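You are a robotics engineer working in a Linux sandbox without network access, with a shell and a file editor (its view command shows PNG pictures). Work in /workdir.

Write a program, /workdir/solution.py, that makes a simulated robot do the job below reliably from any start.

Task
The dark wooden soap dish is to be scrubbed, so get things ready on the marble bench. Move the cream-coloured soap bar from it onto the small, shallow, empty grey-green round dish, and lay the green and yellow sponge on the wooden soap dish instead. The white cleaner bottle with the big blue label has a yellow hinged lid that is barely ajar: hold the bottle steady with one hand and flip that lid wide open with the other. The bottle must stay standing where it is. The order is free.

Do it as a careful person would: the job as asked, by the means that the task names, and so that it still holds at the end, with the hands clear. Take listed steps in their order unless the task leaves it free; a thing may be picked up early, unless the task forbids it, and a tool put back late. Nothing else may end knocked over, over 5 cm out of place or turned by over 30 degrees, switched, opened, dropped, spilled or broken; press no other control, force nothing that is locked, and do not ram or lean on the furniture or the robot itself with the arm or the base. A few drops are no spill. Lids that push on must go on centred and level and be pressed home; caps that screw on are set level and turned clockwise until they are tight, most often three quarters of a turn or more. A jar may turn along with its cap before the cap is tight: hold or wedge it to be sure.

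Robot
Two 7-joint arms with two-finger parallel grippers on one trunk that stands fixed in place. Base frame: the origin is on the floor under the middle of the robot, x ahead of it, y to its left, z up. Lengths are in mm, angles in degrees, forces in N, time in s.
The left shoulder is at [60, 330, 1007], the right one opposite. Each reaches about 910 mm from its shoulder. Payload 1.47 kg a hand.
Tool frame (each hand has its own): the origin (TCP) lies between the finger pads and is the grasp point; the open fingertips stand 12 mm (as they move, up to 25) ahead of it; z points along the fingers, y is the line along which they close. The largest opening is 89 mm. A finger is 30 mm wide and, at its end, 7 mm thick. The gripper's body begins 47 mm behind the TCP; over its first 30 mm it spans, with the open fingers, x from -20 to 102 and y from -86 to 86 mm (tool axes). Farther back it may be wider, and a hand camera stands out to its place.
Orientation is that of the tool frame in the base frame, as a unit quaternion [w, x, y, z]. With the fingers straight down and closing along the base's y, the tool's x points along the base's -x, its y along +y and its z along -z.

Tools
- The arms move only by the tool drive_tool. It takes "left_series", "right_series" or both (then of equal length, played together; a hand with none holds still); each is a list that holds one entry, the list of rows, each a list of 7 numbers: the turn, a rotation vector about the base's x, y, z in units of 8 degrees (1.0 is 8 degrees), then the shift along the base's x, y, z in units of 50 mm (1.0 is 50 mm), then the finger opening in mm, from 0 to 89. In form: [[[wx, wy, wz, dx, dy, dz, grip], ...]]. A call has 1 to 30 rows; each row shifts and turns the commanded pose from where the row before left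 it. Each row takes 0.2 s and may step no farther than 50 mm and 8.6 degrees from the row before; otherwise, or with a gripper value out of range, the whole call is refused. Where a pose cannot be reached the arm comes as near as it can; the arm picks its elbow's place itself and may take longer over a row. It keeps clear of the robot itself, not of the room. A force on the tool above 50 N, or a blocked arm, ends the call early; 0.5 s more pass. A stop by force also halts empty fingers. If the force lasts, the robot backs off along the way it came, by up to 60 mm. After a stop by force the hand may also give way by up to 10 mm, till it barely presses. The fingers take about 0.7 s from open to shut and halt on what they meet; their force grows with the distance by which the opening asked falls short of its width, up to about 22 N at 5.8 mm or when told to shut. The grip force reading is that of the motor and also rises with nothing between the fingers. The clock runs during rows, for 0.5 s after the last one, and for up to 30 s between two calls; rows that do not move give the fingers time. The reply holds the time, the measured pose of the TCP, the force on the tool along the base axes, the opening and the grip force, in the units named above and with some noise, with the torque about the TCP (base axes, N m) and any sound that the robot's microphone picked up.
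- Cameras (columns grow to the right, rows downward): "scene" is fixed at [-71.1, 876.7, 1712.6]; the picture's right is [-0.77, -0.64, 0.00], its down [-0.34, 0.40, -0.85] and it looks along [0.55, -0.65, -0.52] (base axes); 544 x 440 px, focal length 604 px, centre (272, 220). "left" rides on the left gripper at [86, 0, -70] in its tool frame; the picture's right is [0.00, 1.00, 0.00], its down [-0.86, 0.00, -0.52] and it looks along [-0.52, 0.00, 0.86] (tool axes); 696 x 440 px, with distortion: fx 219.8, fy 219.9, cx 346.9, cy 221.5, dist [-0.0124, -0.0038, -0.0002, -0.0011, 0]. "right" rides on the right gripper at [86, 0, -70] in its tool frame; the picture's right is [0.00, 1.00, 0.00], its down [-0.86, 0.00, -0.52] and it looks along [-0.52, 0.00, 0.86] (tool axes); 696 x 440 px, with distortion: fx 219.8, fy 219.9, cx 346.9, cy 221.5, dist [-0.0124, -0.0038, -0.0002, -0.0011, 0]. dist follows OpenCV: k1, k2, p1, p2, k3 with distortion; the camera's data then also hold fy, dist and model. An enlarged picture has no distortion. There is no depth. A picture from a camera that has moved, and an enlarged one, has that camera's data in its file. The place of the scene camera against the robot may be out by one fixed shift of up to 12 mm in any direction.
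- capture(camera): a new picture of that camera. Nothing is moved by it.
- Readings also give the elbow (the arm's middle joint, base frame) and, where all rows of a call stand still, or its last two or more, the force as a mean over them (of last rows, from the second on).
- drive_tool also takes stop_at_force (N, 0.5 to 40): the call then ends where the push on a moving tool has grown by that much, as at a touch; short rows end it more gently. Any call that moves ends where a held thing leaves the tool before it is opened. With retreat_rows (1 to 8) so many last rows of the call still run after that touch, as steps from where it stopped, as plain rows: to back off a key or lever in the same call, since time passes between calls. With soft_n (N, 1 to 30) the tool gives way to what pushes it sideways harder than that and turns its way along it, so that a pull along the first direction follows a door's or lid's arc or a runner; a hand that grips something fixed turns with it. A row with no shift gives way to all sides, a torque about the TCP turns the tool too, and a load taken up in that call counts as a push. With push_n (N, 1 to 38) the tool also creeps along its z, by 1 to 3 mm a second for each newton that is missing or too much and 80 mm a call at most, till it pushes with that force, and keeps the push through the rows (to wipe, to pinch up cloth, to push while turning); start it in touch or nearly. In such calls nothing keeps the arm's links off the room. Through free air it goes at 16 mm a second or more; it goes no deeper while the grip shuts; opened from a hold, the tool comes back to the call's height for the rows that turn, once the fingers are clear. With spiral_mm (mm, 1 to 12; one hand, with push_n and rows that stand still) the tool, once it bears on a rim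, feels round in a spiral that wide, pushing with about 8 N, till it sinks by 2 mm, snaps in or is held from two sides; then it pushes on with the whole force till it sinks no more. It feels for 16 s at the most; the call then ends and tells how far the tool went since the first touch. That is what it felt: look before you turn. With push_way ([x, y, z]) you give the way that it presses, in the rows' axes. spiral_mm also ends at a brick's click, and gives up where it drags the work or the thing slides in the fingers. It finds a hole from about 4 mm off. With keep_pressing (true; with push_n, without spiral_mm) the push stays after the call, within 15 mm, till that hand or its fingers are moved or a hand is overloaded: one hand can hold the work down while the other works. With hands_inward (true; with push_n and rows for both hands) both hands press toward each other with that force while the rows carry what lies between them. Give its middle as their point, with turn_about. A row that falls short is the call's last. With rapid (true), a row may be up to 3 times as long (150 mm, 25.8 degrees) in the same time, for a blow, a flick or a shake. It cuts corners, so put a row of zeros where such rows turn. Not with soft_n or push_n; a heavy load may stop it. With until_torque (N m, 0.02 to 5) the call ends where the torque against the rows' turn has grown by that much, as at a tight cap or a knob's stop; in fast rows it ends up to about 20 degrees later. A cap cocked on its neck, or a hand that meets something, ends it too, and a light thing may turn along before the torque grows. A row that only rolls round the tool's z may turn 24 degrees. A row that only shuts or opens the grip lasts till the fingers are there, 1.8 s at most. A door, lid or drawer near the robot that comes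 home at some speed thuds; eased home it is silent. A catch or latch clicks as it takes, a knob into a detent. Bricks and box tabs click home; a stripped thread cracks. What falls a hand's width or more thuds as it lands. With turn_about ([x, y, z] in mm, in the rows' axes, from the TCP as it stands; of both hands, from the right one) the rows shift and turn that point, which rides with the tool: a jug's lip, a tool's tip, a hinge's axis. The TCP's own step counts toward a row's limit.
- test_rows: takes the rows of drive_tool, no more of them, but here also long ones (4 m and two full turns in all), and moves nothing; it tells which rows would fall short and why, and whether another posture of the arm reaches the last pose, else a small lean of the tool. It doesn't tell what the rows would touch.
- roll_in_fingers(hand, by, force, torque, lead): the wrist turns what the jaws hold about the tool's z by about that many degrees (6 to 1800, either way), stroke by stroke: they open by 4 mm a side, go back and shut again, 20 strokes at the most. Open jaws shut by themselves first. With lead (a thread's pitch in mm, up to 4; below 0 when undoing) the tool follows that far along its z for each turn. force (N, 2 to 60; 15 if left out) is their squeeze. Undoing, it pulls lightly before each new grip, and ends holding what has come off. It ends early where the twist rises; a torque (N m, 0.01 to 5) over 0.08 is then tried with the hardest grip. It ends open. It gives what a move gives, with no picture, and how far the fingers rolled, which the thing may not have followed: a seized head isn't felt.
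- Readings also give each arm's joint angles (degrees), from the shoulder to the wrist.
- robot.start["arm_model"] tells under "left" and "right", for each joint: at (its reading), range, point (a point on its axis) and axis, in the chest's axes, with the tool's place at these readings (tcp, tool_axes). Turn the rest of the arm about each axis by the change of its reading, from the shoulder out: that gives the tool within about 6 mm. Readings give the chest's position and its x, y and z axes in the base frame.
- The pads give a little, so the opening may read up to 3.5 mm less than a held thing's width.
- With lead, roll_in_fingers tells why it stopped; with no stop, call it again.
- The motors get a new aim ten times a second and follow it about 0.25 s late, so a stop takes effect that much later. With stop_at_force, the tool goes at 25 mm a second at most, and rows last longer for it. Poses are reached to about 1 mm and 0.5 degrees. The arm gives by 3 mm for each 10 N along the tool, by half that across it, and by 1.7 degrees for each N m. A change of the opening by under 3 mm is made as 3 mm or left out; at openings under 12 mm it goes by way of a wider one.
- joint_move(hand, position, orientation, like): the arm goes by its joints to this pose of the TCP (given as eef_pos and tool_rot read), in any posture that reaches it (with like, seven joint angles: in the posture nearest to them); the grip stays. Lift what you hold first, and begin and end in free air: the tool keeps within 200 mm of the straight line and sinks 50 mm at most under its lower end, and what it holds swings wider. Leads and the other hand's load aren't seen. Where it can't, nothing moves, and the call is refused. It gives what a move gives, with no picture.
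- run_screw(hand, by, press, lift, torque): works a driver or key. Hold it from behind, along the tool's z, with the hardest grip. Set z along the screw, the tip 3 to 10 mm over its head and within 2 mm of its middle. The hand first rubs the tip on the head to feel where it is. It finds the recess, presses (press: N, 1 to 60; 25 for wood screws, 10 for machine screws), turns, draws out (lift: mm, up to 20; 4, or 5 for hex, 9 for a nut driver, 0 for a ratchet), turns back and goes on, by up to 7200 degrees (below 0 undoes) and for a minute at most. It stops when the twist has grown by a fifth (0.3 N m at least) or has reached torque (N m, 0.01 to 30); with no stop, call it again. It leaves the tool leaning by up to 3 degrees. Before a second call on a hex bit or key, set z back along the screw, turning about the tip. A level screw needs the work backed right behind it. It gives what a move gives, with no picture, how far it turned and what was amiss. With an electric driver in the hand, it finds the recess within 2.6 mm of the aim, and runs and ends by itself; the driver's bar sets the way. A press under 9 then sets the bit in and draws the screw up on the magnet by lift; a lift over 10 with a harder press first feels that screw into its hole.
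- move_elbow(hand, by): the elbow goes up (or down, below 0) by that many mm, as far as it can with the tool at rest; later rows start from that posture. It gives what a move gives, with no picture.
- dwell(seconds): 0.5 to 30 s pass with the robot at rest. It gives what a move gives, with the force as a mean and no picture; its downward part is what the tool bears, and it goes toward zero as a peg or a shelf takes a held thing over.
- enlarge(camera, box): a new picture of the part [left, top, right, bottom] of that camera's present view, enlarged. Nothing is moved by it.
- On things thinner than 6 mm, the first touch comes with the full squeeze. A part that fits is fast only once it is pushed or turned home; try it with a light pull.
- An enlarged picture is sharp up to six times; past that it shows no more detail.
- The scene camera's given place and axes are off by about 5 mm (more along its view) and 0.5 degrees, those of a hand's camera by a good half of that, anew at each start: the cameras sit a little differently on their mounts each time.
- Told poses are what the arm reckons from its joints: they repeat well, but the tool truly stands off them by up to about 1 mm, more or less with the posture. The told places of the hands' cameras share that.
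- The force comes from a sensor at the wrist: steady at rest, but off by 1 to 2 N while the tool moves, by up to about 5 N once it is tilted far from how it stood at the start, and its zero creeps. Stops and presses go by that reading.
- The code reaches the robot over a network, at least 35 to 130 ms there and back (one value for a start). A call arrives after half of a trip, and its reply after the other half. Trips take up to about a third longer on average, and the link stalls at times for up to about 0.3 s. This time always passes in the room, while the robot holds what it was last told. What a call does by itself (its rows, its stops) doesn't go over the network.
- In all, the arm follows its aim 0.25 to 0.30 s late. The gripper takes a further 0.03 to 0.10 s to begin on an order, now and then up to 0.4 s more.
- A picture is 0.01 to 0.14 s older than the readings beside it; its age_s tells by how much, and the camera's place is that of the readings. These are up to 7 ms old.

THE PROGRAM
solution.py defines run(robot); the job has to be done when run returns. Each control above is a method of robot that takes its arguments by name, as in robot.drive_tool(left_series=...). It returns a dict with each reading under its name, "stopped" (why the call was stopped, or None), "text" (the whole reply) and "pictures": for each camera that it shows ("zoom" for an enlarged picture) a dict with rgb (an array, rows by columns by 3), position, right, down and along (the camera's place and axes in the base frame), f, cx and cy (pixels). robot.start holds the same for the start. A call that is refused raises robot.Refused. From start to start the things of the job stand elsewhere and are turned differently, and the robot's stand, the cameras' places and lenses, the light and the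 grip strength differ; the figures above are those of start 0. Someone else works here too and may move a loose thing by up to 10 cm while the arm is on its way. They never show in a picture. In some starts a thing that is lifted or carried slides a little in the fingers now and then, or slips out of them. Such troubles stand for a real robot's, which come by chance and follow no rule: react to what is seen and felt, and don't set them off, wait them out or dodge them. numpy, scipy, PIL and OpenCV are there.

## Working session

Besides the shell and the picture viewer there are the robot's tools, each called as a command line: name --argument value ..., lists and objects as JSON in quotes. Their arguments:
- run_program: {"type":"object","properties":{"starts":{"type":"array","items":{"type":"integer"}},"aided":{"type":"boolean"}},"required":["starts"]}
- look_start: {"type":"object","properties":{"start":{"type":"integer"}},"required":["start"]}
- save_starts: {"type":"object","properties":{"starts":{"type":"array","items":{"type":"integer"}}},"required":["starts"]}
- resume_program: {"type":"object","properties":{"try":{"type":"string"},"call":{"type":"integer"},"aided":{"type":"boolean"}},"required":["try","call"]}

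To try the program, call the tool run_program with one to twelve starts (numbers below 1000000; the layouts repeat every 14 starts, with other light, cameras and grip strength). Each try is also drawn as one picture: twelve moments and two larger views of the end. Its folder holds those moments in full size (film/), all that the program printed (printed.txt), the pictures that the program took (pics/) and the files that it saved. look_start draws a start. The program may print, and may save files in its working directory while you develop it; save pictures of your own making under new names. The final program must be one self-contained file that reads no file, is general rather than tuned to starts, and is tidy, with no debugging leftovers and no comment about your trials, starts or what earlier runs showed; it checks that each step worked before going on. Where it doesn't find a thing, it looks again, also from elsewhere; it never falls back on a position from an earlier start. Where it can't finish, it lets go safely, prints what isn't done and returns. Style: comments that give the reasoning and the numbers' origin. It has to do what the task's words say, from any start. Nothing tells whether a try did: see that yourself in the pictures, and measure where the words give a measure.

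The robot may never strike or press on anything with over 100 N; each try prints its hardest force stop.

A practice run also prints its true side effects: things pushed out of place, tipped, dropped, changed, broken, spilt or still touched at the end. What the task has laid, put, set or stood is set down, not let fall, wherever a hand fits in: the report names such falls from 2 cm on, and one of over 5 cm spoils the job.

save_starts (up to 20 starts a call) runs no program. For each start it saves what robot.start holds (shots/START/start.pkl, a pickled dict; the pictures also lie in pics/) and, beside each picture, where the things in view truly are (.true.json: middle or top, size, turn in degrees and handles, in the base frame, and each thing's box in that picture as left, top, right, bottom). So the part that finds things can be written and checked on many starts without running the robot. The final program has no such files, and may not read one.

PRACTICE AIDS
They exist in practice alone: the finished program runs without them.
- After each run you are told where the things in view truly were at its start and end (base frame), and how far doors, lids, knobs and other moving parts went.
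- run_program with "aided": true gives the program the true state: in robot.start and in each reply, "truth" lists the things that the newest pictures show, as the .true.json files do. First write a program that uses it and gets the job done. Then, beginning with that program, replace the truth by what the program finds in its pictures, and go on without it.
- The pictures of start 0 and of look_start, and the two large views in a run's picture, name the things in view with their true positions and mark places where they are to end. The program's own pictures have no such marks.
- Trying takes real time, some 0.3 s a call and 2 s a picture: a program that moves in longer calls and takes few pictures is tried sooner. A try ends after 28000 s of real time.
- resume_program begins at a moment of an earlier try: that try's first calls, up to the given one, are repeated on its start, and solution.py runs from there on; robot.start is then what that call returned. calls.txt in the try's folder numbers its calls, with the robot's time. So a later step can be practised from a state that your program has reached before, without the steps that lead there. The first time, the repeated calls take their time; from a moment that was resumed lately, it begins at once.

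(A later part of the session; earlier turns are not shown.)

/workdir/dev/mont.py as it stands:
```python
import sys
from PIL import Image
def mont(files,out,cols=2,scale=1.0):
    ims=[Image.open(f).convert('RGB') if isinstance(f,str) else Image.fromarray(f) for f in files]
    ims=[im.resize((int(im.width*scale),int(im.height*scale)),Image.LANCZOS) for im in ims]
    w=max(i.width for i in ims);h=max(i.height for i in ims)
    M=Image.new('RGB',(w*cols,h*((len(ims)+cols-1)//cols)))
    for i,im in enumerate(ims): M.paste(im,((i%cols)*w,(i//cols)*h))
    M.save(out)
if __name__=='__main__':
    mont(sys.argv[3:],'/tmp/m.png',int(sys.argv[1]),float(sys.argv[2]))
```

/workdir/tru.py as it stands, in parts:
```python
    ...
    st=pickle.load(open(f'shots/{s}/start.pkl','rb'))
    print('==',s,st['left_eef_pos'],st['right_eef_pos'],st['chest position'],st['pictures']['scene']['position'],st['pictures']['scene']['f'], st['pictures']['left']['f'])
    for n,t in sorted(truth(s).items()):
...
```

```bash
cd /workdir; cat > dev/kin.py <<'E'
import numpy as np
from scipy.spatial.transform import Rotation as Rot
def quat(R):
    x,y,z,w=Rot.from_matrix(R).as_quat(); return [w,x,y,z]
def mat(q): return Rot.from_quat([q[1],q[2],q[3],q[0]]).as_matrix()
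def frame(z,xh):
    z=np.array(z,float);z/=np.linalg.norm(z);x=np.array(xh,float);x-=z*(x@z);x/=np.linalg.norm(x);return np.c_[x,np.cross(z,x),z]
def proj(p,X):
    d=np.array(X)-p['position'];return p['cx']+p['f']*(d@p['right'])/(d@p['along']),p['cy']+p['f']*(d@p['down'])/(d@p['along'])
class Arm:
    def __init__(s,start,hand):
        m=start['arm_model'][hand]; c=np.array(start['chest position']); A=np.array(start['chest axes']).T
        s.q0=np.array(m['at']); s.lo,s.hi=np.array(m['range']).T
        s.pt=np.array(m['point'])@A.T+c; s.ax=np.array(m['axis'])@A.T; s.ax/=np.linalg.norm(s.ax,axis=1)[:,None]
        s.tcp=A@m['tcp']+c; s.R0=Rot.from_matrix(A@np.array(m['tool_axes']).T).as_matrix()
        s.K=np.array([np.cross(np.eye(3),a) for a in s.ax])
    def fk(s,q):
        q=np.radians(np.atleast_2d(q)-s.q0); n=len(q)
        R=np.tile(np.eye(3),(n,1,1)); t=np.zeros((n,3)); P=[];A=[]
        for i in range(7):
            p=R@s.pt[i]+t; P.append(p); A.append(R@s.ax[i])
            R=R@(np.eye(3)+np.sin(q[:,i])[:,None,None]*s.K[i]+(1-np.cos(q[:,i]))[:,None,None]*(s.K[i]@s.K[i]))
            t=p-R@s.pt[i]
        return R@s.tcp+t,R@s.R0,np.stack(P,1),np.stack(A,1)
    def ik(s,p,R,q,it=40,margin=3):
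        q=np.array(np.atleast_2d(q),float)
        for k in range(it):
            p1,R1,P,A=s.fk(q)
            e=np.c_[p-p1,200*Rot.from_matrix(R@R1.transpose(0,2,1),).as_rotvec()]
            J=np.concatenate([np.cross(A,p1[:,None]-P),200*A],2).transpose(0,2,1)
            d=np.degrees((J.transpose(0,2,1)@np.linalg.solve(J@J.transpose(0,2,1)+100*np.eye(6),e[...,None]))[...,0])
            d*=np.minimum(1,20/(np.abs(d).max(1,keepdims=True)+1e-9))
            q=np.clip(q+d,s.lo+margin,s.hi-margin)
        return q,np.linalg.norm(e,axis=1)
    def sols(s,p,R,n=200):
        rng=np.random.default_rng(0)
        q=rng.uniform([-60,-40,-60,20,-170,-90,-170],[60,60,60,170,170,170,170],(n,7))
        q,e=s.ik(p,R,q,60); return q[e<.5]
    def best(s,p,R):
        q=s.sols(p,R)
        if not len(q): return None
        return q[np.argmin(np.abs(q[:,2])+.3*np.abs(q[:,4])+.1*np.abs(q[:,6])+.1*np.abs(q[:,0]))]
E
cat > /tmp/t.py <<'E'
import sys;sys.path.insert(0,'dev')
from kin import *
import pickle
np.set_printoptions(precision=1,suppress=True)
st=pickle.load(open('shots/0/start.pkl','rb'))
L=Arm(st,'left');Rr=Arm(st,'right')
print(Rr.fk([40.2, 5.3, -22.9, 137.4, 148.2, 57.8, -159.6])[0::2])
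print(Rr.fk([0]*7))
print(L.fk([0]*7))
a=np.radians(31.1)
Rl=frame([0,-np.cos(a),np.sin(a)],[0,0,1])
for c in ([560,250,1250],[500,200,1250],[450,200,1300]):
  print(L.best(np.array(c)-Rl@[86,0,-70],Rl))
for xh in ([0,0,1],[0,1,0]): print(Rr.best(np.array([620,-200,1250.]),frame([1,0,0],xh)))
E
python3 /tmp/t.py
```

```text
(array([[ 587.8,  -71.9, 1000.3]]), array([[[  59.8, -330. , 1007. ],
        [  59.8, -330. , 1007. ],
        [  80.5, -312.5, 1298.7],
        [ 130.5, -297.1, 1294.3],
        [ 391.3, -223.8, 1070.9],
        [ 391.3, -223.8, 1070.9],
        [ 479.8, -175.8, 1000. ]]]))
(array([[ -41.2, -330. , 1889.3]]), array([[[-1., -0.,  0.],
        [ 0., -1.,  0.],
        [ 0.,  0.,  1.]]]), array([[[  59.8, -330. , 1007. ],
        [  59.8, -330. , 1007. ],
        [  59.8, -330. , 1300. ],
        [ 112.3, -330. , 1300. ],
        [  34.9, -330. , 1642.5],
        [  34.9, -330. , 1642.5],
        [ -41.2, -330. , 1739.5]]]), array([[[ 0.,  0.,  1.],
        [ 0.,  1.,  0.],
        [ 0.,  0.,  1.],
        [ 0.,  1., -0.],
        [ 0.,  0.,  1.],
        [ 0.,  1., -0.],
        [ 0.,  0.,  1.]]]))
(array([[ -41.1,  330.2, 1889.3]]), array([[[-1.,  0.,  0.],
        [-0., -1.,  0.],
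        [ 0.,  0.,  1.]]]), array([[[  59.8,  330. , 1007. ],
        [  59.8,  330. , 1007. ],
        [  59.8,  330. , 1299.9],
        [ 112.3,  330. , 1300. ],
        [  34.9,  330. , 1642.5],
        [  34.9,  330. , 1642.5],
        [ -41.1,  330.1, 1739.5]]]), array([[[ 0.,  0., -1.],
        [-0.,  1.,  0.],
        [-0., -0., -1.],
        [ 0.,  1., -0.],
        [-0., -0., -1.],
        [ 0.,  1., -0.],
        [-0., -0., -1.]]]))
[  -5.    14.6   -1.5  114.6  112.1  113.9 -122.8]
[  -0.3    4.1    0.2  127.8  114.1  110.2 -127.5]
[   2.5   -9.9   -2.   135.3  116.1  106.8 -121.7]
[ 28.6  -4.8   0.9 126.3  47.4 -42.  -38.8]
[  30.7   -4.8   -1.1  126.2   47.4  -42.1 -129. ]
```

```bash
cd /workdir; cat > solution.py <<'E'
import sys;sys.path.insert(0,'/workdir/dev')
E
cat dev/kin.py > solution.py; cat >> solution.py <<'E'
import pickle
def run(robot):
    out=[]
    L=Arm(robot.start,'left');Rr=Arm(robot.start,'right')
    def zoom(cam,pic,X,h):
        u,v=proj(pic,X); r=robot.enlarge(camera=cam,box=[int(u-h*1.5),int(v-h),int(u+h*1.5),int(v+h)])
        return r['pictures']['zoom']
    def jm(hand,p,R,like=None):
        q=(L if hand=='left' else Rr).best(np.array(p,float),R)
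        r=robot.joint_move(hand=hand,position=list(p),orientation=quat(R),like=list(q));print(q.round(),r['text'])
    a=np.radians(31.1)
    Rl=frame([0,-np.cos(a),np.sin(a)],[0,0,1])
    P=np.array([620,-200,1250.])
    jm('left',np.array([540,300,1250])-Rl@[86,0,-70],Rl)
    pic=robot.capture(camera='left')['pictures']['left']
    for xh in ([0,0,1],[0,1,0]):
        R=frame([1,0,0],xh)
        jm('right',P,R)
        for g in (89,60,0):
            r=robot.drive_tool(right_series=[[[0,0,0,0,0,0,g]]])
            out.append((r,zoom('left',pic,P-[80,0,-20],56)))
        out.append((r,zoom('left',pic,P-[10,0,0],20)))
        out.append((r,robot.capture(camera='left')['pictures']['left']))
    pickle.dump(out,open('shape.pkl','wb'))
E
```

```text
(no output)
```

run_program --starts '[0]' --aided true

```text
start 0: the program crashed; ended at 0 s after 1 calls; force stops 0; side effects: none; picture: runs/005_start0/film.png
truly, at the start (base frame, mm): soap bar middle [630.0, -200.0, 862.0], turned 0.0 degrees; trinket dish middle [760.0, -220.0, 850.0], turned 0.0 degrees; sponge middle [652.0, 312.0, 856.0]; soap dish middle [630.0, -200.0, 845.0], turned 0.0 degrees; cream cleaner middle [665.0, 6.0, 943.0], turned -136.0 degrees; cream cleaner flip lid middle [667.0, 4.0, 1057.0], turned to 20.0 degrees (shut 0.0, open 150.0)
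truly, at the end (base frame, mm): soap bar middle [630.0, -200.0, 862.0], turned 0.0 degrees; trinket dish middle [760.0, -220.0, 850.0], turned 0.0 degrees; sponge middle [652.0, 312.0, 856.0]; soap dish middle [630.0, -200.0, 845.0], turned 0.0 degrees; cream cleaner middle [665.0, 6.0, 943.0], turned -136.0 degrees; cream cleaner flip lid middle [667.0, 4.0, 1057.0], turned to 20.0 degrees (shut 0.0, open 150.0)
truly, parts that move: cream cleaner flip lid turns from 0 (shut) to 150 (open) degrees: 20 at the start, 20 to 20 on the way, 20 at the end
Traceback (most recent call last):
  File "solution.py", line 56, in run
    jm('left',np.array([540,300,1250])-Rl@[86,0,-70],Rl)
    ~~^^^^^^^^^^^^^^^^^^^^^^^^^^^^^^^^^^^^^^^^^^^^^^^^^^
  File "solution.py", line 52, in jm
    r=robot.joint_move(hand=hand,position=list(p),orientation=quat(R),like=list(q));print(q.round(),r['text'])
Refused: it found no way there; nothing moved
```

```bash
cd /workdir; cat >> /tmp/t.py <<'E'
q1=L.best(np.array([540,300,1250])-Rl@[86,0,-70],Rl)
print(q1)
print(L.fk(np.linspace(L.q0,q1,9))[0])
print(Rr.fk(np.linspace(Rr.q0,[40.2, 5.3, -22.9, 137.4, 148.2, 57.8, -159.6],9))[0])
E
python3 /tmp/t.py | tail -19
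```

```text
[ -13.5   12.7    0.2  117.5  107.8  118.8 -121.9]
[[ 305.9   94.1 1249. ]
 [ 298.6   77.2 1208. ]
 [ 296.6   61.6 1182.9]
 [ 305.4   48.4 1173.1]
 [ 329.1   41.7 1175.9]
 [ 369.    47.3 1186.8]
 [ 422.4   71.8 1200.3]
 [ 482.7  120.5 1210.5]
 [ 540.   195.6 1212.5]]
[[ 298.5 -115.  1298.4]
 [ 288.3  -44.7 1258.8]
 [ 282.5   16.4 1240. ]
 [ 296.9   64.7 1236.6]
 [ 339.9   94.6 1234.9]
 [ 408.3   99.  1218.3]
 [ 487.4   72.3 1174.2]
 [ 554.8   13.3 1099.1]
 [ 587.8  -71.9 1000.3]]
```

```bash
cd /workdir; cat dev/kin.py > solution.py; cat >> solution.py <<'E'
import pickle
def run(robot):
    out=[]
    A={h:Arm(robot.start,h) for h in ('left','right')}
    Q={h:np.array(robot.start[h+'_joint angles']) for h in A}
    def zoom(cam,pic,X,h):
        u,v=proj(pic,X); r=robot.enlarge(camera=cam,box=[int(u-h*1.5),int(v-h),int(u+h*1.5),int(v+h)])
        return r['pictures']['zoom']
    def jq(hand,q,n=1):
        for qq in np.linspace(Q[hand],q,n+1)[1:]:
            p,R=A[hand].fk(qq)[:2]
            r=robot.joint_move(hand=hand,position=list(p[0]),orientation=quat(R[0]),like=list(qq));print(r['t'],hand,qq.round(1),r[hand+'_joint angles'],p[0].round(1),r[hand+'_eef_pos'])
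        Q[hand]=np.array(r[hand+'_joint angles'])
    def jm(hand,p,R,n=1):
        jq(hand,A[hand].best(np.array(p,float),R),n)
    for h in A: jq(h,[0,-25,0,100,0,60,0])
    a=np.radians(31.1)
    Rl=frame([0,-np.cos(a),np.sin(a)],[0,0,1])
    P=np.array([620,-200,1250.])
    jm('left',np.array([540,300,1250])-Rl@[86,0,-70],Rl,2)
    pic=robot.capture(camera='left')['pictures']['left']
    for xh in ([0,0,1],[0,1,0]):
        R=frame([1,0,0],xh)
        jm('right',P,R)
        for g in (89,60,0):
            r=robot.drive_tool(right_series=[[[0,0,0,0,0,0,g]]])
            out.append((r,zoom('left',pic,P-[80,0,-20],56)))
        out.append((r,zoom('left',pic,P-[10,0,0],20)))
        out.append((r,robot.capture(camera='left')['pictures']['left']))
    pickle.dump(out,open('shape.pkl','wb'))
E
```

```text
(no output)
```

run_program --starts '[0]' --aided true

```text
start 0: the program crashed; ended at 4 s after 2 calls; force stops 0; side effects: none; picture: runs/006_start0/film.png
truly, at the start (base frame, mm): soap bar middle [630.0, -200.0, 862.0], turned 0.0 degrees; trinket dish middle [760.0, -220.0, 850.0], turned 0.0 degrees; sponge middle [652.0, 312.0, 856.0]; soap dish middle [630.0, -200.0, 845.0], turned 0.0 degrees; cream cleaner middle [665.0, 6.0, 943.0], turned -136.0 degrees; cream cleaner flip lid middle [667.0, 4.0, 1057.0], turned to 20.0 degrees (shut 0.0, open 150.0)
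truly, at the end (base frame, mm): soap bar middle [630.0, -200.0, 862.0], turned 0.0 degrees; trinket dish middle [760.0, -220.0, 850.0], turned 0.0 degrees; sponge middle [652.0, 312.0, 856.0]; soap dish middle [630.0, -200.0, 845.0], turned 0.0 degrees; cream cleaner middle [665.0, 6.0, 943.0], turned -136.0 degrees; cream cleaner flip lid middle [667.0, 4.0, 1057.0], turned to 20.0 degrees (shut 0.0, open 150.0)
truly, parts that move: cream cleaner flip lid turns from 0 (shut) to 150 (open) degrees: 20 at the start, 20 to 20 on the way, 20 at the end
3.5 left [  0. -25.   0. 100.   0.  60.   0.] [0.5, -25.0, -0.4, 99.9, -0.1, 60.2, 0.3] [ 522.6  330.1 1337.4] [522.2, 330.4, 1337.9]
Traceback (most recent call last):
  File "solution.py", line 58, in run
    for h in A: jq(h,[0,-25,0,100,0,60,0])
                ~~^^^^^^^^^^^^^^^^^^^^^^^^
  File "solution.py", line 54, in jq
    r=robot.joint_move(hand=hand,position=list(p[0]),orientation=quat(R[0]),like=list(qq));print(r['t'],hand,qq.round(1),r[hand+'_joint angles'],p[0].round(1),r[hand+'_eef_pos'])
Refused: it found no way there; nothing moved
```

```bash
cd /workdir; cat dev/kin.py > solution.py; cat >> solution.py <<'E'
import pickle
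np.set_printoptions(precision=1,suppress=True,linewidth=200)
def run(robot):
    A={h:Arm(robot.start,h) for h in ('left','right')}
    Q={h:np.array(robot.start[h+'_joint angles']) for h in A}
    def jq(hand,qq,like=True):
        qq=np.array(qq,float)
        p,R=A[hand].fk(qq)[:2]
        try:
            r=robot.joint_move(hand=hand,position=list(p[0]),orientation=quat(R[0]),**({'like':list(qq)} if like else {}));print(r['t'],hand,qq.round(1),r[hand+'_joint angles'],p[0].round(1),r[hand+'_eef_pos'])
        except robot.Refused as e:
            print('REFUSED',hand,qq.round(1),like,e);return False
        Q[hand]=np.array(r[hand+'_joint angles']);return True
    H=np.array([0,-25,0,100,0,60,0.])
    jq('left',H)
    q0=Q['right'].copy()
    for f in (1,1,.75,.5,.25,.1):
        if jq('right',q0+(H-q0)*f):break
    for k in range(3):
        if jq('right',H):break
    rng=np.random.default_rng(0)
    for k in range(14):
        h=('left','right')[k%2]
        q=H+rng.uniform(-1,1,7)*[15,15,20,15,70,70,100]
        p,R=A[h].fk(np.linspace(Q[h],q,11))[:2]
        d=p[-1]-p[0];d/=np.linalg.norm(d)
        print('dev',np.linalg.norm(np.cross(p-p[0],d),axis=1).max().round(),'sink',(min(p[0,2],p[-1,2])-p[:,2].min()).round(),end=' ')
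        jq(h,q)
E
```

```text
(no output)
```

run_program --starts '[0]' --aided true

```text
start 0: the program ran to its end; ended at 47 s after 19 calls; force stops 0; side effects: none; picture: runs/007_start0/film.png
truly, at the start (base frame, mm): soap bar middle [630.0, -200.0, 862.0], turned 0.0 degrees; trinket dish middle [760.0, -220.0, 850.0], turned 0.0 degrees; sponge middle [652.0, 312.0, 856.0]; soap dish middle [630.0, -200.0, 845.0], turned 0.0 degrees; cream cleaner middle [665.0, 6.0, 943.0], turned -136.0 degrees; cream cleaner flip lid middle [667.0, 4.0, 1057.0], turned to 20.0 degrees (shut 0.0, open 150.0)
truly, at the end (base frame, mm): soap bar middle [630.0, -200.0, 862.0], turned 0.0 degrees; trinket dish middle [760.0, -220.0, 850.0], turned 0.0 degrees; sponge middle [652.0, 312.0, 856.0]; soap dish middle [630.0, -200.0, 845.0], turned 0.0 degrees; cream cleaner middle [665.0, 6.0, 943.0], turned -136.0 degrees; cream cleaner flip lid middle [667.0, 4.0, 1057.0], turned to 20.0 degrees (shut 0.0, open 150.0)
truly, parts that move: cream cleaner flip lid turns from 0 (shut) to 150 (open) degrees: 20 at the start, 20 to 20 on the way, 20 at the end; lighter trigger slides from 0 (shut) to 5 (open) mm: -0 at the start, -0 to -0 on the way, -0 at the end; dial turns from 0 (shut) to 355 (open) degrees: 0 at the start, 0 to 0 on the way, 0 at the end
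.5, 75.2, -34.0] [ 491.7 -250.2 1319.9] [491.9, -250.3, 1319.4]
8.2 right [  0. -25.   0. 100.   0.  60.   0.] [-0.1, -24.8, 0.0, 99.7, 0.3, 60.4, -0.1] [ 522.6 -330.1 1337.5] [522.9, -330.0, 1337.9]
dev 18.0 sink 4.0 10.2 left [  4.1 -31.9 -18.4  85.5  43.9 117.8  21.3] [4.6, -32.3, -18.3, 85.7, 43.4, 117.2, 21.7] [ 276.5  259.1 1393.1] [276.3, 258.7, 1393.5]
dev 76.0 sink 73.0 13.0 right [  6.9 -23.7  17.4 109.5 -69.6 110.  -93.3] [31.0, -21.9, 1.1, 108.9, -75.8, 118.6, -91.0] [ 383.3 -415.2 1330.8] [383.4, -414.7, 1331.2]
dev 88.0 sink 30.0 15.9 left [  6.9 -34.7  14.5 101.2 -28.   49.2 -94.3] [41.4, -32.0, -1.7, 98.7, -52.1, 61.0, -81.3] [ 452.6  195.1 1459.9] [452.7, 194.9, 1460.1]
dev 37.0 sink 0.0 20.4 right [-11.3 -19.9   5.9 103.5 -16.3 129.6  96.2] [-12.8, -20.0, 7.0, 103.5, -16.3, 129.5, 95.5] [ 261.8 -411.6 1179. ] [261.4, -411.9, 1179.2]
dev 26.0 sink 0.0 23.1 left [  5.6 -20.5   7.5  96.7 -51.1  91.    5.1] [6.3, -20.6, 6.9, 96.7, -51.1, 91.0, 5.2] [ 458.3  423.6 1330.2] [458.0, 423.8, 1330.3]
dev 38.0 sink 16.0 26.5 right [ -5.7 -25.4  15.6 113.  -19.9  70.  -35.6] [-4.2, -25.4, 14.5, 113.1, -20.5, 70.0, -35.2] [ 489.3 -315.1 1199.8] [489.4, -314.8, 1200.0]
dev 3.0 sink 0.0 29.1 left [  2.8 -29.9  -4.3 111.7 -38.2  77.2 -83.2] [2.8, -29.9, -4.5, 111.7, -38.1, 77.1, -83.5] [ 437.6  483.9 1250.7] [437.6, 484.5, 1250.6]
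dev 8.0 sink 0.0 30.8 right [ 10.  -16.4 -10.4 111.3 -61.8  37.1 -69.9] [9.7, -16.3, -10.1, 111.1, -61.3, 37.5, -70.3] [ 614.9 -422.  1281.9] [614.9, -422.7, 1281.6]
dev 52.0 sink 0.0 32.9 left [ -1.5 -16.1 -10.8  86.6 -13.4  17.8 -81.8] [0.4, -16.3, -12.2, 86.5, -15.0, 18.0, -80.6] [ 555.7  464.7 1571.1] [555.6, 464.6, 1571.1]
dev 33.0 sink 0.0 36.2 right [  2.4 -31.    6.9  91.   61.9  41.1 -78.9] [1.9, -31.1, 7.2, 90.9, 61.7, 41.2, -78.3] [ 419.6 -147.2 1591. ] [419.3, -146.7, 1591.1]
dev 53.0 sink 0.0 39.1 left [  3.9 -12.2  -2.4 113.6  -0.   49.5  24. ] [2.7, -12.1, -1.3, 113.6, 0.2, 49.6, 24.0] [ 586.3  317.  1133.3] [586.3, 317.0, 1133.0]
dev 54.0 sink 0.0 42.6 right [ 14.9 -11.5  -1.6 107.7  -0.4  64.1  57.2] [13.0, -11.6, 0.0, 107.8, 0.2, 64.0, 56.8] [ 543.4 -217.9 1137.9] [543.3, -218.1, 1138.0]
dev 38.0 sink 13.0 44.7 left [ -2.6 -18.    8.4 113.  -53.9  92.1  85.5] [-4.2, -18.2, 9.6, 113.0, -53.4, 91.6, 85.2] [ 438.6  487.3 1204.9] [438.5, 487.4, 1205.2]
dev 71.0 sink 0.0 46.8 right [ 14.  -39.6  14.5 114.4  64.   10.8  94.5] [13.8, -39.7, 14.6, 114.4, 64.5, 11.2, 94.2] [ 413.3 -102.6 1500.4] [413.0, -102.6, 1500.2]
```

```bash
cd /workdir; cat $(ls -d runs/* | tail -1)/printed.txt
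```

```text
3.5 left [  0. -25.   0. 100.   0.  60.   0.] [0.5, -25.0, -0.4, 99.9, -0.1, 60.2, 0.3] [ 522.6  330.1 1337.4] [522.2, 330.4, 1337.9]
REFUSED right [  0. -25.   0. 100.   0.  60.   0.] True it found no way there; nothing moved
REFUSED right [  0. -25.   0. 100.   0.  60.   0.] True it found no way there; nothing moved
6.7 right [  9.5 -21.8   0.7  92.9   0.2  75.2 -34.7] [10.7, -21.8, 0.0, 92.9, -0.5, 75.2, -34.0] [ 491.7 -250.2 1319.9] [491.9, -250.3, 1319.4]
8.2 right [  0. -25.   0. 100.   0.  60.   0.] [-0.1, -24.8, 0.0, 99.7, 0.3, 60.4, -0.1] [ 522.6 -330.1 1337.5] [522.9, -330.0, 1337.9]
dev 18.0 sink 4.0 10.2 left [  4.1 -31.9 -18.4  85.5  43.9 117.8  21.3] [4.6, -32.3, -18.3, 85.7, 43.4, 117.2, 21.7] [ 276.5  259.1 1393.1] [276.3, 258.7, 1393.5]
dev 76.0 sink 73.0 13.0 right [  6.9 -23.7  17.4 109.5 -69.6 110.  -93.3] [31.0, -21.9, 1.1, 108.9, -75.8, 118.6, -91.0] [ 383.3 -415.2 1330.8] [383.4, -414.7, 1331.2]
dev 88.0 sink 30.0 15.9 left [  6.9 -34.7  14.5 101.2 -28.   49.2 -94.3] [41.4, -32.0, -1.7, 98.7, -52.1, 61.0, -81.3] [ 452.6  195.1 1459.9] [452.7, 194.9, 1460.1]
dev 37.0 sink 0.0 20.4 right [-11.3 -19.9   5.9 103.5 -16.3 129.6  96.2] [-12.8, -20.0, 7.0, 103.5, -16.3, 129.5, 95.5] [ 261.8 -411.6 1179. ] [261.4, -411.9, 1179.2]
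dev 26.0 sink 0.0 23.1 left [  5.6 -20.5   7.5  96.7 -51.1  91.    5.1] [6.3, -20.6, 6.9, 96.7, -51.1, 91.0, 5.2] [ 458.3  423.6 1330.2] [458.0, 423.8, 1330.3]
dev 38.0 sink 16.0 26.5 right [ -5.7 -25.4  15.6 113.  -19.9  70.  -35.6] [-4.2, -25.4, 14.5, 113.1, -20.5, 70.0, -35.2] [ 489.3 -315.1 1199.8] [489.4, -314.8, 1200.0]
dev 3.0 sink 0.0 29.1 left [  2.8 -29.9  -4.3 111.7 -38.2  77.2 -83.2] [2.8, -29.9, -4.5, 111.7, -38.1, 77.1, -83.5] [ 437.6  483.9 1250.7] [437.6, 484.5, 1250.6]
dev 8.0 sink 0.0 30.8 right [ 10.  -16.4 -10.4 111.3 -61.8  37.1 -69.9] [9.7, -16.3, -10.1, 111.1, -61.3, 37.5, -70.3] [ 614.9 -422.  1281.9] [614.9, -422.7, 1281.6]
dev 52.0 sink 0.0 32.9 left [ -1.5 -16.1 -10.8  86.6 -13.4  17.8 -81.8] [0.4, -16.3, -12.2, 86.5, -15.0, 18.0, -80.6] [ 555.7  464.7 1571.1] [555.6, 464.6, 1571.1]
dev 33.0 sink 0.0 36.2 right [  2.4 -31.    6.9  91.   61.9  41.1 -78.9] [1.9, -31.1, 7.2, 90.9, 61.7, 41.2, -78.3] [ 419.6 -147.2 1591. ] [419.3, -146.7, 1591.1]
dev 53.0 sink 0.0 39.1 left [  3.9 -12.2  -2.4 113.6  -0.   49.5  24. ] [2.7, -12.1, -1.3, 113.6, 0.2, 49.6, 24.0] [ 586.3  317.  1133.3] [586.3, 317.0, 1133.0]
dev 54.0 sink 0.0 42.6 right [ 14.9 -11.5  -1.6 107.7  -0.4  64.1  57.2] [13.0, -11.6, 0.0, 107.8, 0.2, 64.0, 56.8] [ 543.4 -217.9 1137.9] [543.3, -218.1, 1138.0]
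dev 38.0 sink 13.0 44.7 left [ -2.6 -18.    8.4 113.  -53.9  92.1  85.5] [-4.2, -18.2, 9.6, 113.0, -53.4, 91.6, 85.2] [ 438.6  487.3 1204.9] [438.5, 487.4, 1205.2]
dev 71.0 sink 0.0 46.8 right [ 14.  -39.6  14.5 114.4  64.   10.8  94.5] [13.8, -39.7, 14.6, 114.4, 64.5, 11.2, 94.2] [ 413.3 -102.6 1500.4] [413.0, -102.6, 1500.2]
```

```bash
cd /workdir; cp runs/006_start0/solution.py solution.py; sed -i 's/jq(h,\[0,-25,0,100,0,60,0\])/jq(h,[0,-25,0,100,0,60,0],2)/' solution.py
```

```text
(no output)
```

run_program --starts '[0]' --aided true

```text
start 0: the program crashed; ended at 11 s after 6 calls; force stops 0; side effects: none; picture: runs/008_start0/film.png
truly, at the start (base frame, mm): soap bar middle [630.0, -200.0, 862.0], turned 0.0 degrees; trinket dish middle [760.0, -220.0, 850.0], turned 0.0 degrees; sponge middle [652.0, 312.0, 856.0]; soap dish middle [630.0, -200.0, 845.0], turned 0.0 degrees; cream cleaner middle [665.0, 6.0, 943.0], turned -136.0 degrees; cream cleaner flip lid middle [667.0, 4.0, 1057.0], turned to 20.0 degrees (shut 0.0, open 150.0)
truly, at the end (base frame, mm): soap bar middle [630.0, -200.0, 862.0], turned 0.0 degrees; trinket dish middle [760.0, -220.0, 850.0], turned 0.0 degrees; sponge middle [652.0, 312.0, 856.0]; soap dish middle [630.0, -200.0, 845.0], turned 0.0 degrees; cream cleaner middle [665.0, 6.0, 943.0], turned -136.0 degrees; cream cleaner flip lid middle [667.0, 4.0, 1057.0], turned to 20.0 degrees (shut 0.0, open 150.0); face sponge middle [830.0, 155.0, 850.0]
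truly, parts that move: cream cleaner flip lid turns from 0 (shut) to 150 (open) degrees: 20 at the start, 20 to 20 on the way, 20 at the end
2.2 left [ 22.2 -20.4  -0.2  92.6  -0.   85.2 -68. ] [22.6, -20.4, -0.7, 92.7, 0.1, 85.3, -68.2] [ 444.6  175.5 1279.2] [444.5, 175.8, 1279.3]
4.3 left [  0. -25.   0. 100.   0.  60.   0.] [0.9, -25.0, -0.7, 100.1, -0.3, 60.0, 0.2] [ 522.6  330.1 1337.4] [522.8, 330.5, 1336.3]
6.6 right [ 19.  -18.6   1.4  85.8   0.4  90.3 -69.4] [20.6, -18.7, 0.3, 85.9, -0.1, 90.1, -69.0] [ 439.6 -184.4 1306.7] [440.1, -184.7, 1307.2]
8.8 right [  0. -25.   0. 100.   0.  60.   0.] [-0.1, -25.0, 0.0, 100.0, 0.3, 60.0, 0.1] [ 522.6 -330.1 1337.5] [522.9, -330.5, 1337.5]
10.9 left [ -6.3  -6.2  -0.2 108.8  53.7  89.4 -60.8] [-5.9, -6.2, -0.6, 108.7, 53.6, 89.3, -60.7] [ 496.1  180.2 1145.3] [496.5, 180.0, 1146.0]
Traceback (most recent call last):
  File "solution.py", line 62, in run
    jm('left',np.array([540,300,1250])-Rl@[86,0,-70],Rl,2)
    ~~^^^^^^^^^^^^^^^^^^^^^^^^^^^^^^^^^^^^^^^^^^^^^^^^^^^^
  File "solution.py", line 57, in jm
    jq(hand,A[hand].best(np.array(p,float),R),n)
    ~~^^^^^^^^^^^^^^^^^^^^^^^^^^^^^^^^^^^^^^^^^^
  File "solution.py", line 54, in jq
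    r=robot.joint_move(hand=hand,position=list(p[0]),orientation=quat(R[0]),like=list(qq));print(r['t'],hand,qq.round(1),r[hand+'_joint angles'],p[0].round(1),r[hand+'_eef_pos'])
Refused: it found no way there; nothing moved
```

```bash
cd /workdir; D=$(ls -d runs/* | tail -1); ls $D; cat > /tmp/g.py <<'E'
import sys;sys.path.insert(0,'dev')
from kin import *
from mont import mont
import pickle,cv2,glob
out=pickle.load(open(glob.glob(sys.argv[1]+'/**/shape.pkl',recursive=True)[0],'rb'))
ims=[]
for i,(r,p) in enumerate(out):
    if i in (4,9): continue
    R=mat(r['right_tool_rot']);t=np.array(r['right_eef_pos'])
    ax=0 if i<5 else 1
    fine=i in(3,8)
    sc=8 if fine else 2.2
    W,H=(720,440)
    z0=-60 if fine else -280; a0=27.5 if fine else (140 if ax==0 else 100)
    jj,ii=np.meshgrid(np.arange(W),np.arange(H))
    X=np.zeros((H,W,3));X[...,2]=z0+jj/sc;X[...,ax]=a0-ii/sc
    u,v=proj(p,X@R.T+t)
    im=cv2.remap(p['rgb'],u.astype('f4'),v.astype('f4'),cv2.INTER_LINEAR)
    im=(255*(im/255)**.5).astype('u1')
    st=10 if fine else 20
    for z in range(-280,50,st):
        x=int((z-z0)*sc);cv2.line(im,(x,0),(x,H),(0,120,0),1);cv2.putText(im,str(z),(x+1,H-4),0,.35,(255,255,0))
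    for a in range(-140,160,st):
        y=int((a0-a)*sc);cv2.line(im,(0,y),(W,y),(0,120,0),1);cv2.putText(im,str(a),(0,y-1),0,.35,(255,255,0))
    ims.append(im)
mont(ims,'/tmp/m.png',2)
E
python3 /tmp/g.py $D
```

```text
calls.txt
film
film.png
pics
printed.txt
solution.pyTraceback (most recent call last):
  File "/tmp/g.py", line 5, in <module>
    out=pickle.load(open(glob.glob(sys.argv[1]+'/**/shape.pkl',recursive=True)[0],'rb'))
                         ~~~~~~~~~~~~~~~~~~~~~~~~~~~~~~~~~~~~~~~~~~~~~~~~~~~~~^^^
IndexError: list index out of range
```

View /tmp/m.png

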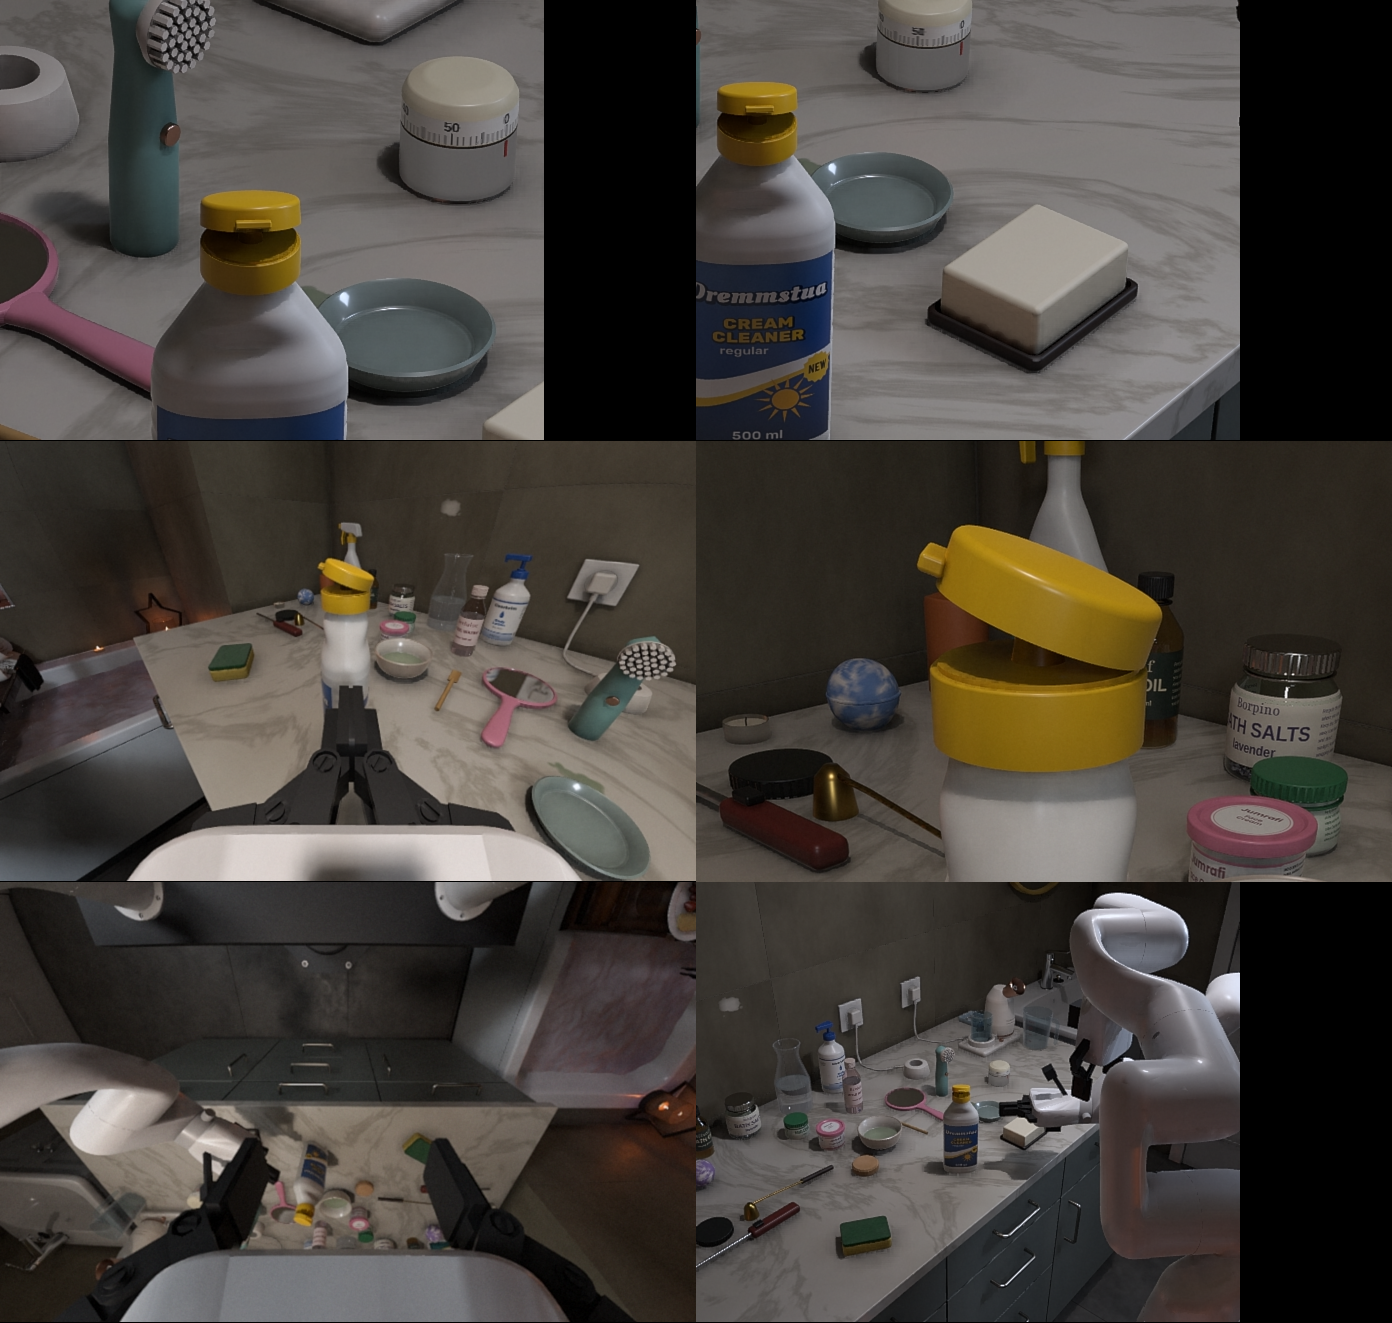

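```bash
cd /workdir; python3 - <<'E'
s=open('solution.py').read()
s=s.replace("Rl=frame([0,-np.cos(a),np.sin(a)],[0,0,1])","Rl=frame([.6,-.8,-.0],[0,0,1])")
s=s.replace("jm('left',np.array([540,300,1250])-Rl@[86,0,-70],Rl,2)","C=np.array([500,250,1450.]);jm('left',C-Rl@[86,0,-70],Rl,2);d=P-[80,0,0]-C;d[0]=0;d/=np.linalg.norm(d)")
s=s.replace("for xh in ([0,0,1],[0,1,0]):","for xh in (np.cross([1,0,0],-d),-d):")
open('solution.py','w').write(s)
E
```

```text
(no output)
```

run_program --starts '[0]' --aided true

```text
start 0: the program ran to its end; ended at 29 s after 25 calls; force stops 0; side effects: none; picture: runs/009_start0/film.png
truly, at the start (base frame, mm): soap bar middle [630.0, -200.0, 862.0], turned 0.0 degrees; trinket dish middle [760.0, -220.0, 850.0], turned 0.0 degrees; sponge middle [652.0, 312.0, 856.0]; soap dish middle [630.0, -200.0, 845.0], turned 0.0 degrees; cream cleaner middle [665.0, 6.0, 943.0], turned -136.0 degrees; cream cleaner flip lid middle [667.0, 4.0, 1057.0], turned to 20.0 degrees (shut 0.0, open 150.0)
truly, at the end (base frame, mm): soap bar middle [630.0, -200.0, 862.0], turned 0.0 degrees; trinket dish middle [760.0, -220.0, 850.0], turned 0.0 degrees; sponge middle [652.0, 312.0, 856.0]; soap dish middle [630.0, -200.0, 845.0], turned 0.0 degrees; cream cleaner middle [665.0, 6.0, 943.0], turned -136.0 degrees; cream cleaner flip lid middle [667.0, 4.0, 1057.0], turned to 20.0 degrees (shut 0.0, open 150.0); brush button middle [912.0, -220.0, 909.0], slid to -0.0 (shut 0.0, open 2.0)
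truly, parts that move: cream cleaner flip lid turns from 0 (shut) to 150 (open) degrees: 20 at the start, 20 to 20 on the way, 20 at the end; brush button slides from 0 (shut) to 2 (open) mm: -0 at the start, -0 to -0 on the way, -0 at the end
2.2 left [ 22.2 -20.4  -0.2  92.6  -0.   85.2 -68. ] [22.6, -20.4, -0.7, 92.7, 0.1, 85.3, -68.2] [ 444.6  175.5 1279.2] [444.5, 175.8, 1279.3]
4.3 left [  0. -25.   0. 100.   0.  60.   0.] [0.9, -25.0, -0.7, 100.1, -0.3, 60.0, 0.2] [ 522.6  330.1 1337.4] [522.8, 330.5, 1336.3]
6.6 right [ 19.  -18.6   1.4  85.8   0.4  90.3 -69.4] [20.6, -18.7, 0.3, 85.9, -0.1, 90.1, -69.0] [ 439.6 -184.4 1306.7] [440.1, -184.7, 1307.2]
8.8 right [  0. -25.   0. 100.   0.  60.   0.] [-0.1, -25.0, 0.0, 100.0, 0.3, 60.0, 0.1] [ 522.6 -330.1 1337.5] [522.9, -330.5, 1337.5]
10.6 left [ -1.1 -24.4  -0.5 107.6  45.2  58.2 -45.7] [0.0, -24.5, -1.2, 107.7, 44.7, 57.9, -45.3] [ 527.8  222.7 1317.9] [527.8, 222.6, 1317.7]
12.3 left [ -3.  -23.8  -0.2 115.1  90.8  56.3 -91.5] [-1.7, -23.9, -1.1, 115.3, 90.7, 55.8, -91.8] [ 542.  194. 1364.] [541.9, 193.8, 1364.1]
16.0 right [ 28.4  -4.8   1.1 126.3  47.4 -42.  -14.8] [130.2, -43.0, -71.6, 118.3, 46.1, -72.5, -56.7] [ 620. -200. 1250.] [619.6, -199.7, 1249.4]
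23.9 right [  23.1   -4.9    6.1  126.4   47.1  -41.7 -104.2] [23.5, -4.8, 5.9, 126.2, 47.5, -42.0, -104.4] [ 620. -200. 1250.] [620.1, -200.1, 1250.4]
```

```bash
cd /workdir; D=$(ls -d runs/* | tail -1); ls $D; python3 /tmp/g.py $D
```

```text
calls.txt
film
film.png
pics
printed.txt
shape.pkl
solution.py
```

View /tmp/m.png

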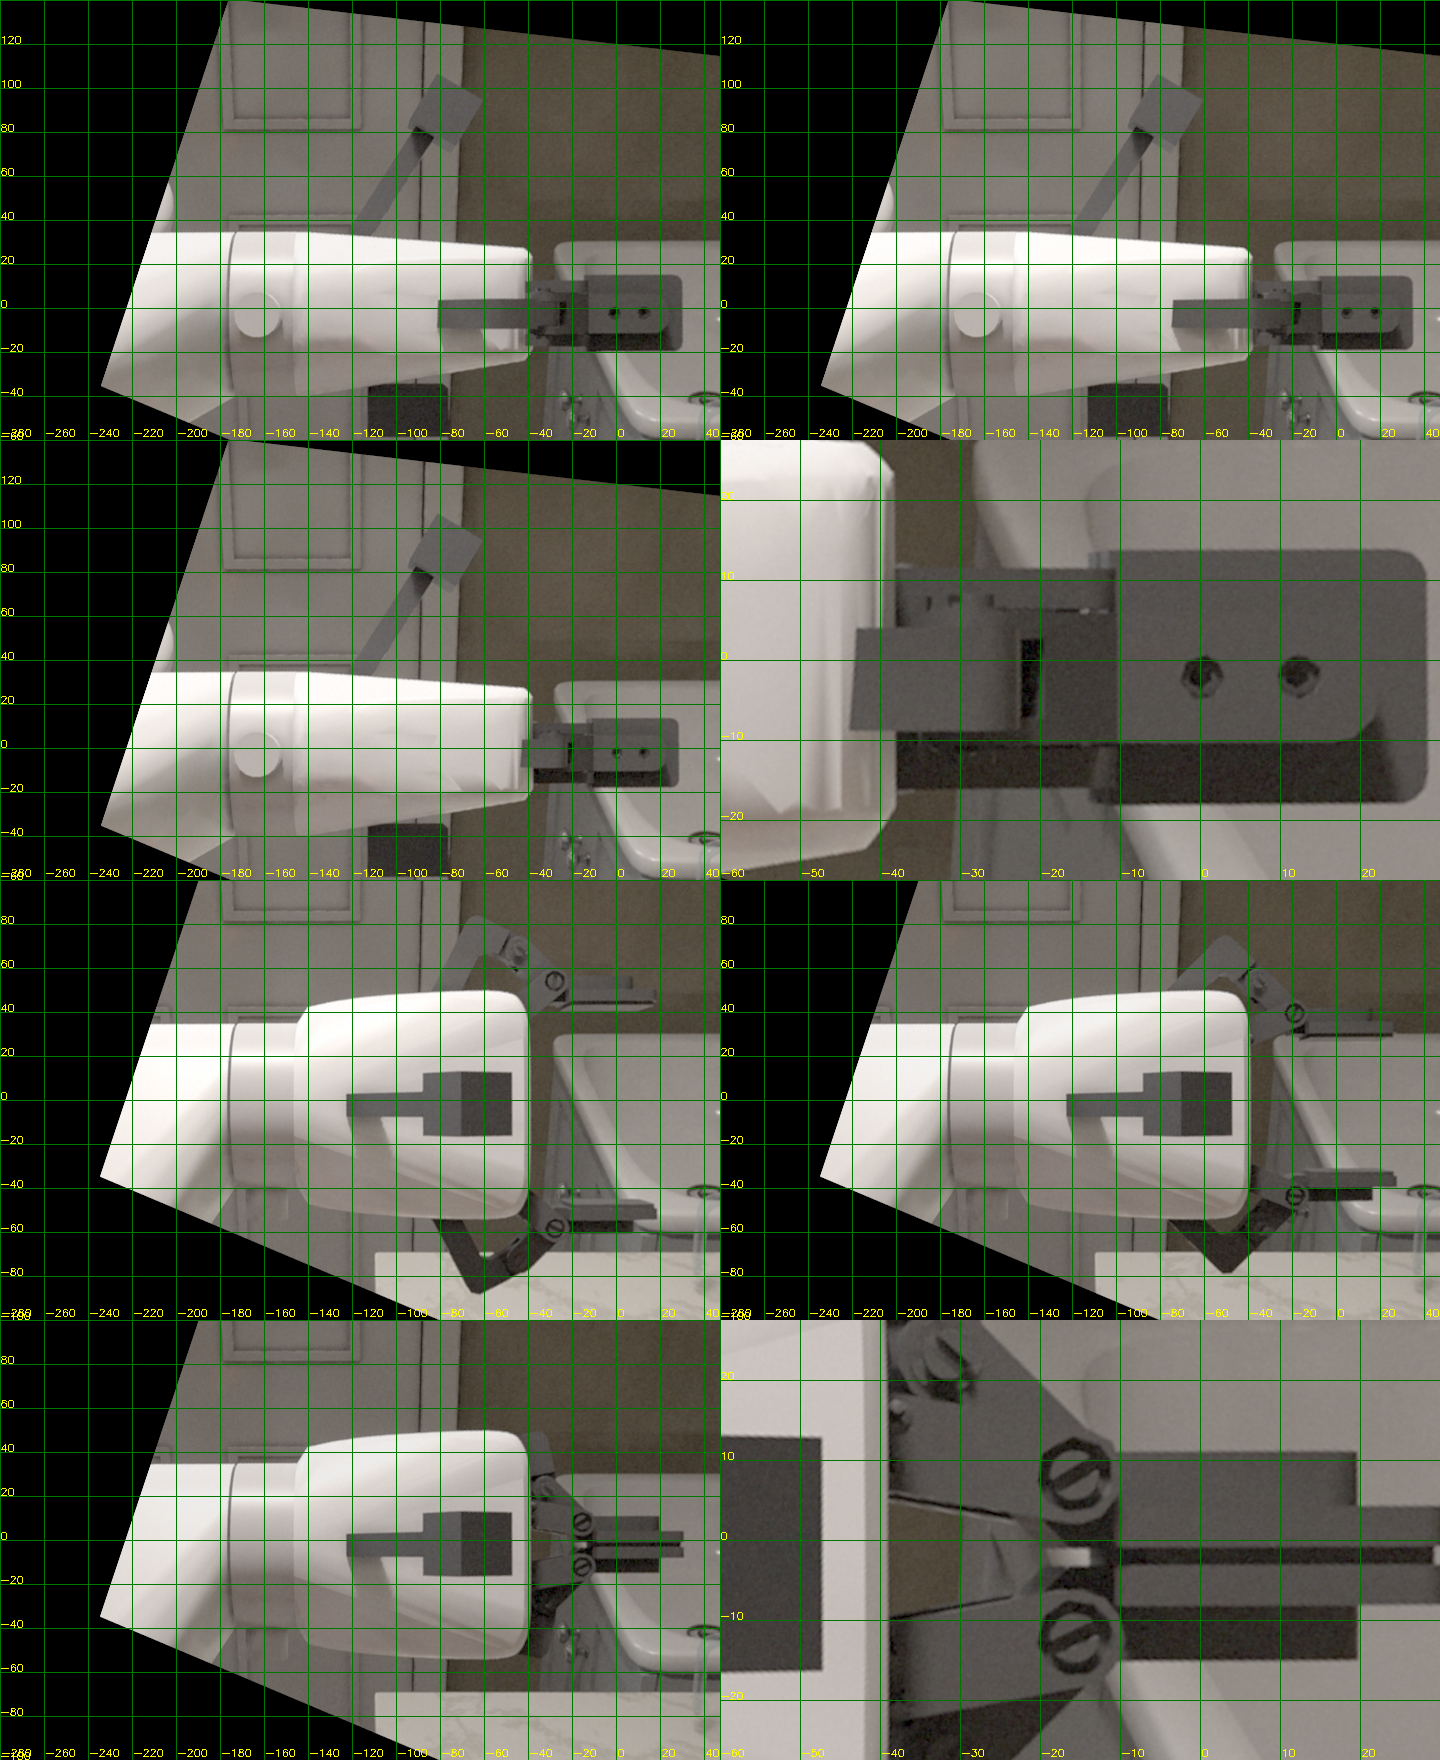

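```bash
cd /workdir; cat dev/kin.py > solution.py; cat >> solution.py <<'E'
import pickle
np.set_printoptions(precision=1,suppress=True,linewidth=200)
def tool(az,pitch,roll):
    az,pitch=np.radians([az,pitch])
    z=[np.cos(az)*np.cos(pitch),np.sin(az)*np.cos(pitch),-np.sin(pitch)]
    x=[np.cos(az)*np.sin(pitch),np.sin(az)*np.sin(pitch),np.cos(pitch)]
    return frame(z,x)@Rot.from_euler('z',roll,degrees=True).as_matrix()
def run(robot):
    A={h:Arm(robot.start,h) for h in ('left','right')}
    S=dict(robot.start); log=[]
    def go(h,p,R,chunk=3):
        p0=np.array(S[h+'_eef_pos']);R0=mat(S[h+'_tool_rot'])
        w=Rot.from_matrix(R@R0.T).as_rotvec(degrees=True);d=np.array(p)-p0
        n=int(np.ceil(max(np.linalg.norm(w)/8,np.linalg.norm(d)/40,1)))
        row=list(w/8/n)+list(d/50/n)+[89]
        print('GO',h,p,robot.test_rows(**{h+'_series':[[list(w/8)+list(d/50)+[89]]]})['text'])
        q=np.array(S[h+'_joint angles'])
        for k in range(n): q,e=A[h].ik(p0+d*(k+1)/n,Rot.from_rotvec(w*(k+1)/n,degrees=True).as_matrix()@R0,q,6)
        for k in range(0,n,chunk):
            r=robot.drive_tool(**{h+'_series':[[row]*min(chunk,n-k)]});S.update(r)
            log.append((h,r[h+'_joint angles'],r[h+'_eef_pos'],r[h+'_tool_rot'],r[h+'_elbow']))
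        print('  ',r['t'],np.array(r[h+'_joint angles']),r[h+'_elbow'],r['stopped'],np.array(r[h+'_eef_pos'])-p,'\n    mine',q[0],e)
    for h,s in (('left',1),('right',-1)):
        go(h,[400,250*s,1250],tool(-90*s,90,0),30)
        go(h,[500,330*s,1250],tool(0,60,0),30)
    for h,s in (('right',-1),):
        for p,o in (([650,-200,960],(90,65,0)),([800,-280,960],(0,55,0)),([650,-300,1150],(0,45,0)),([660,-50,1150],(70,10,0)),([660,-50,1150],(70,10,90)),([660,-50,1150],(40,10,45)),([660,-50,1150],(0,10,0)),([660,-50,1150],(-30,10,0)),([500,-330,1250],(0,60,0)),([660,-100,1150],(0,0,0)),([500,-330,1250],(0,60,0)),([660,-100,1150],(30,20,150)),([500,-330,1250],(0,60,0))):
            go(h,p,tool(*o),30)
    pickle.dump(log,open('elbow.pkl','wb'))
E
```

```text
(no output)
```

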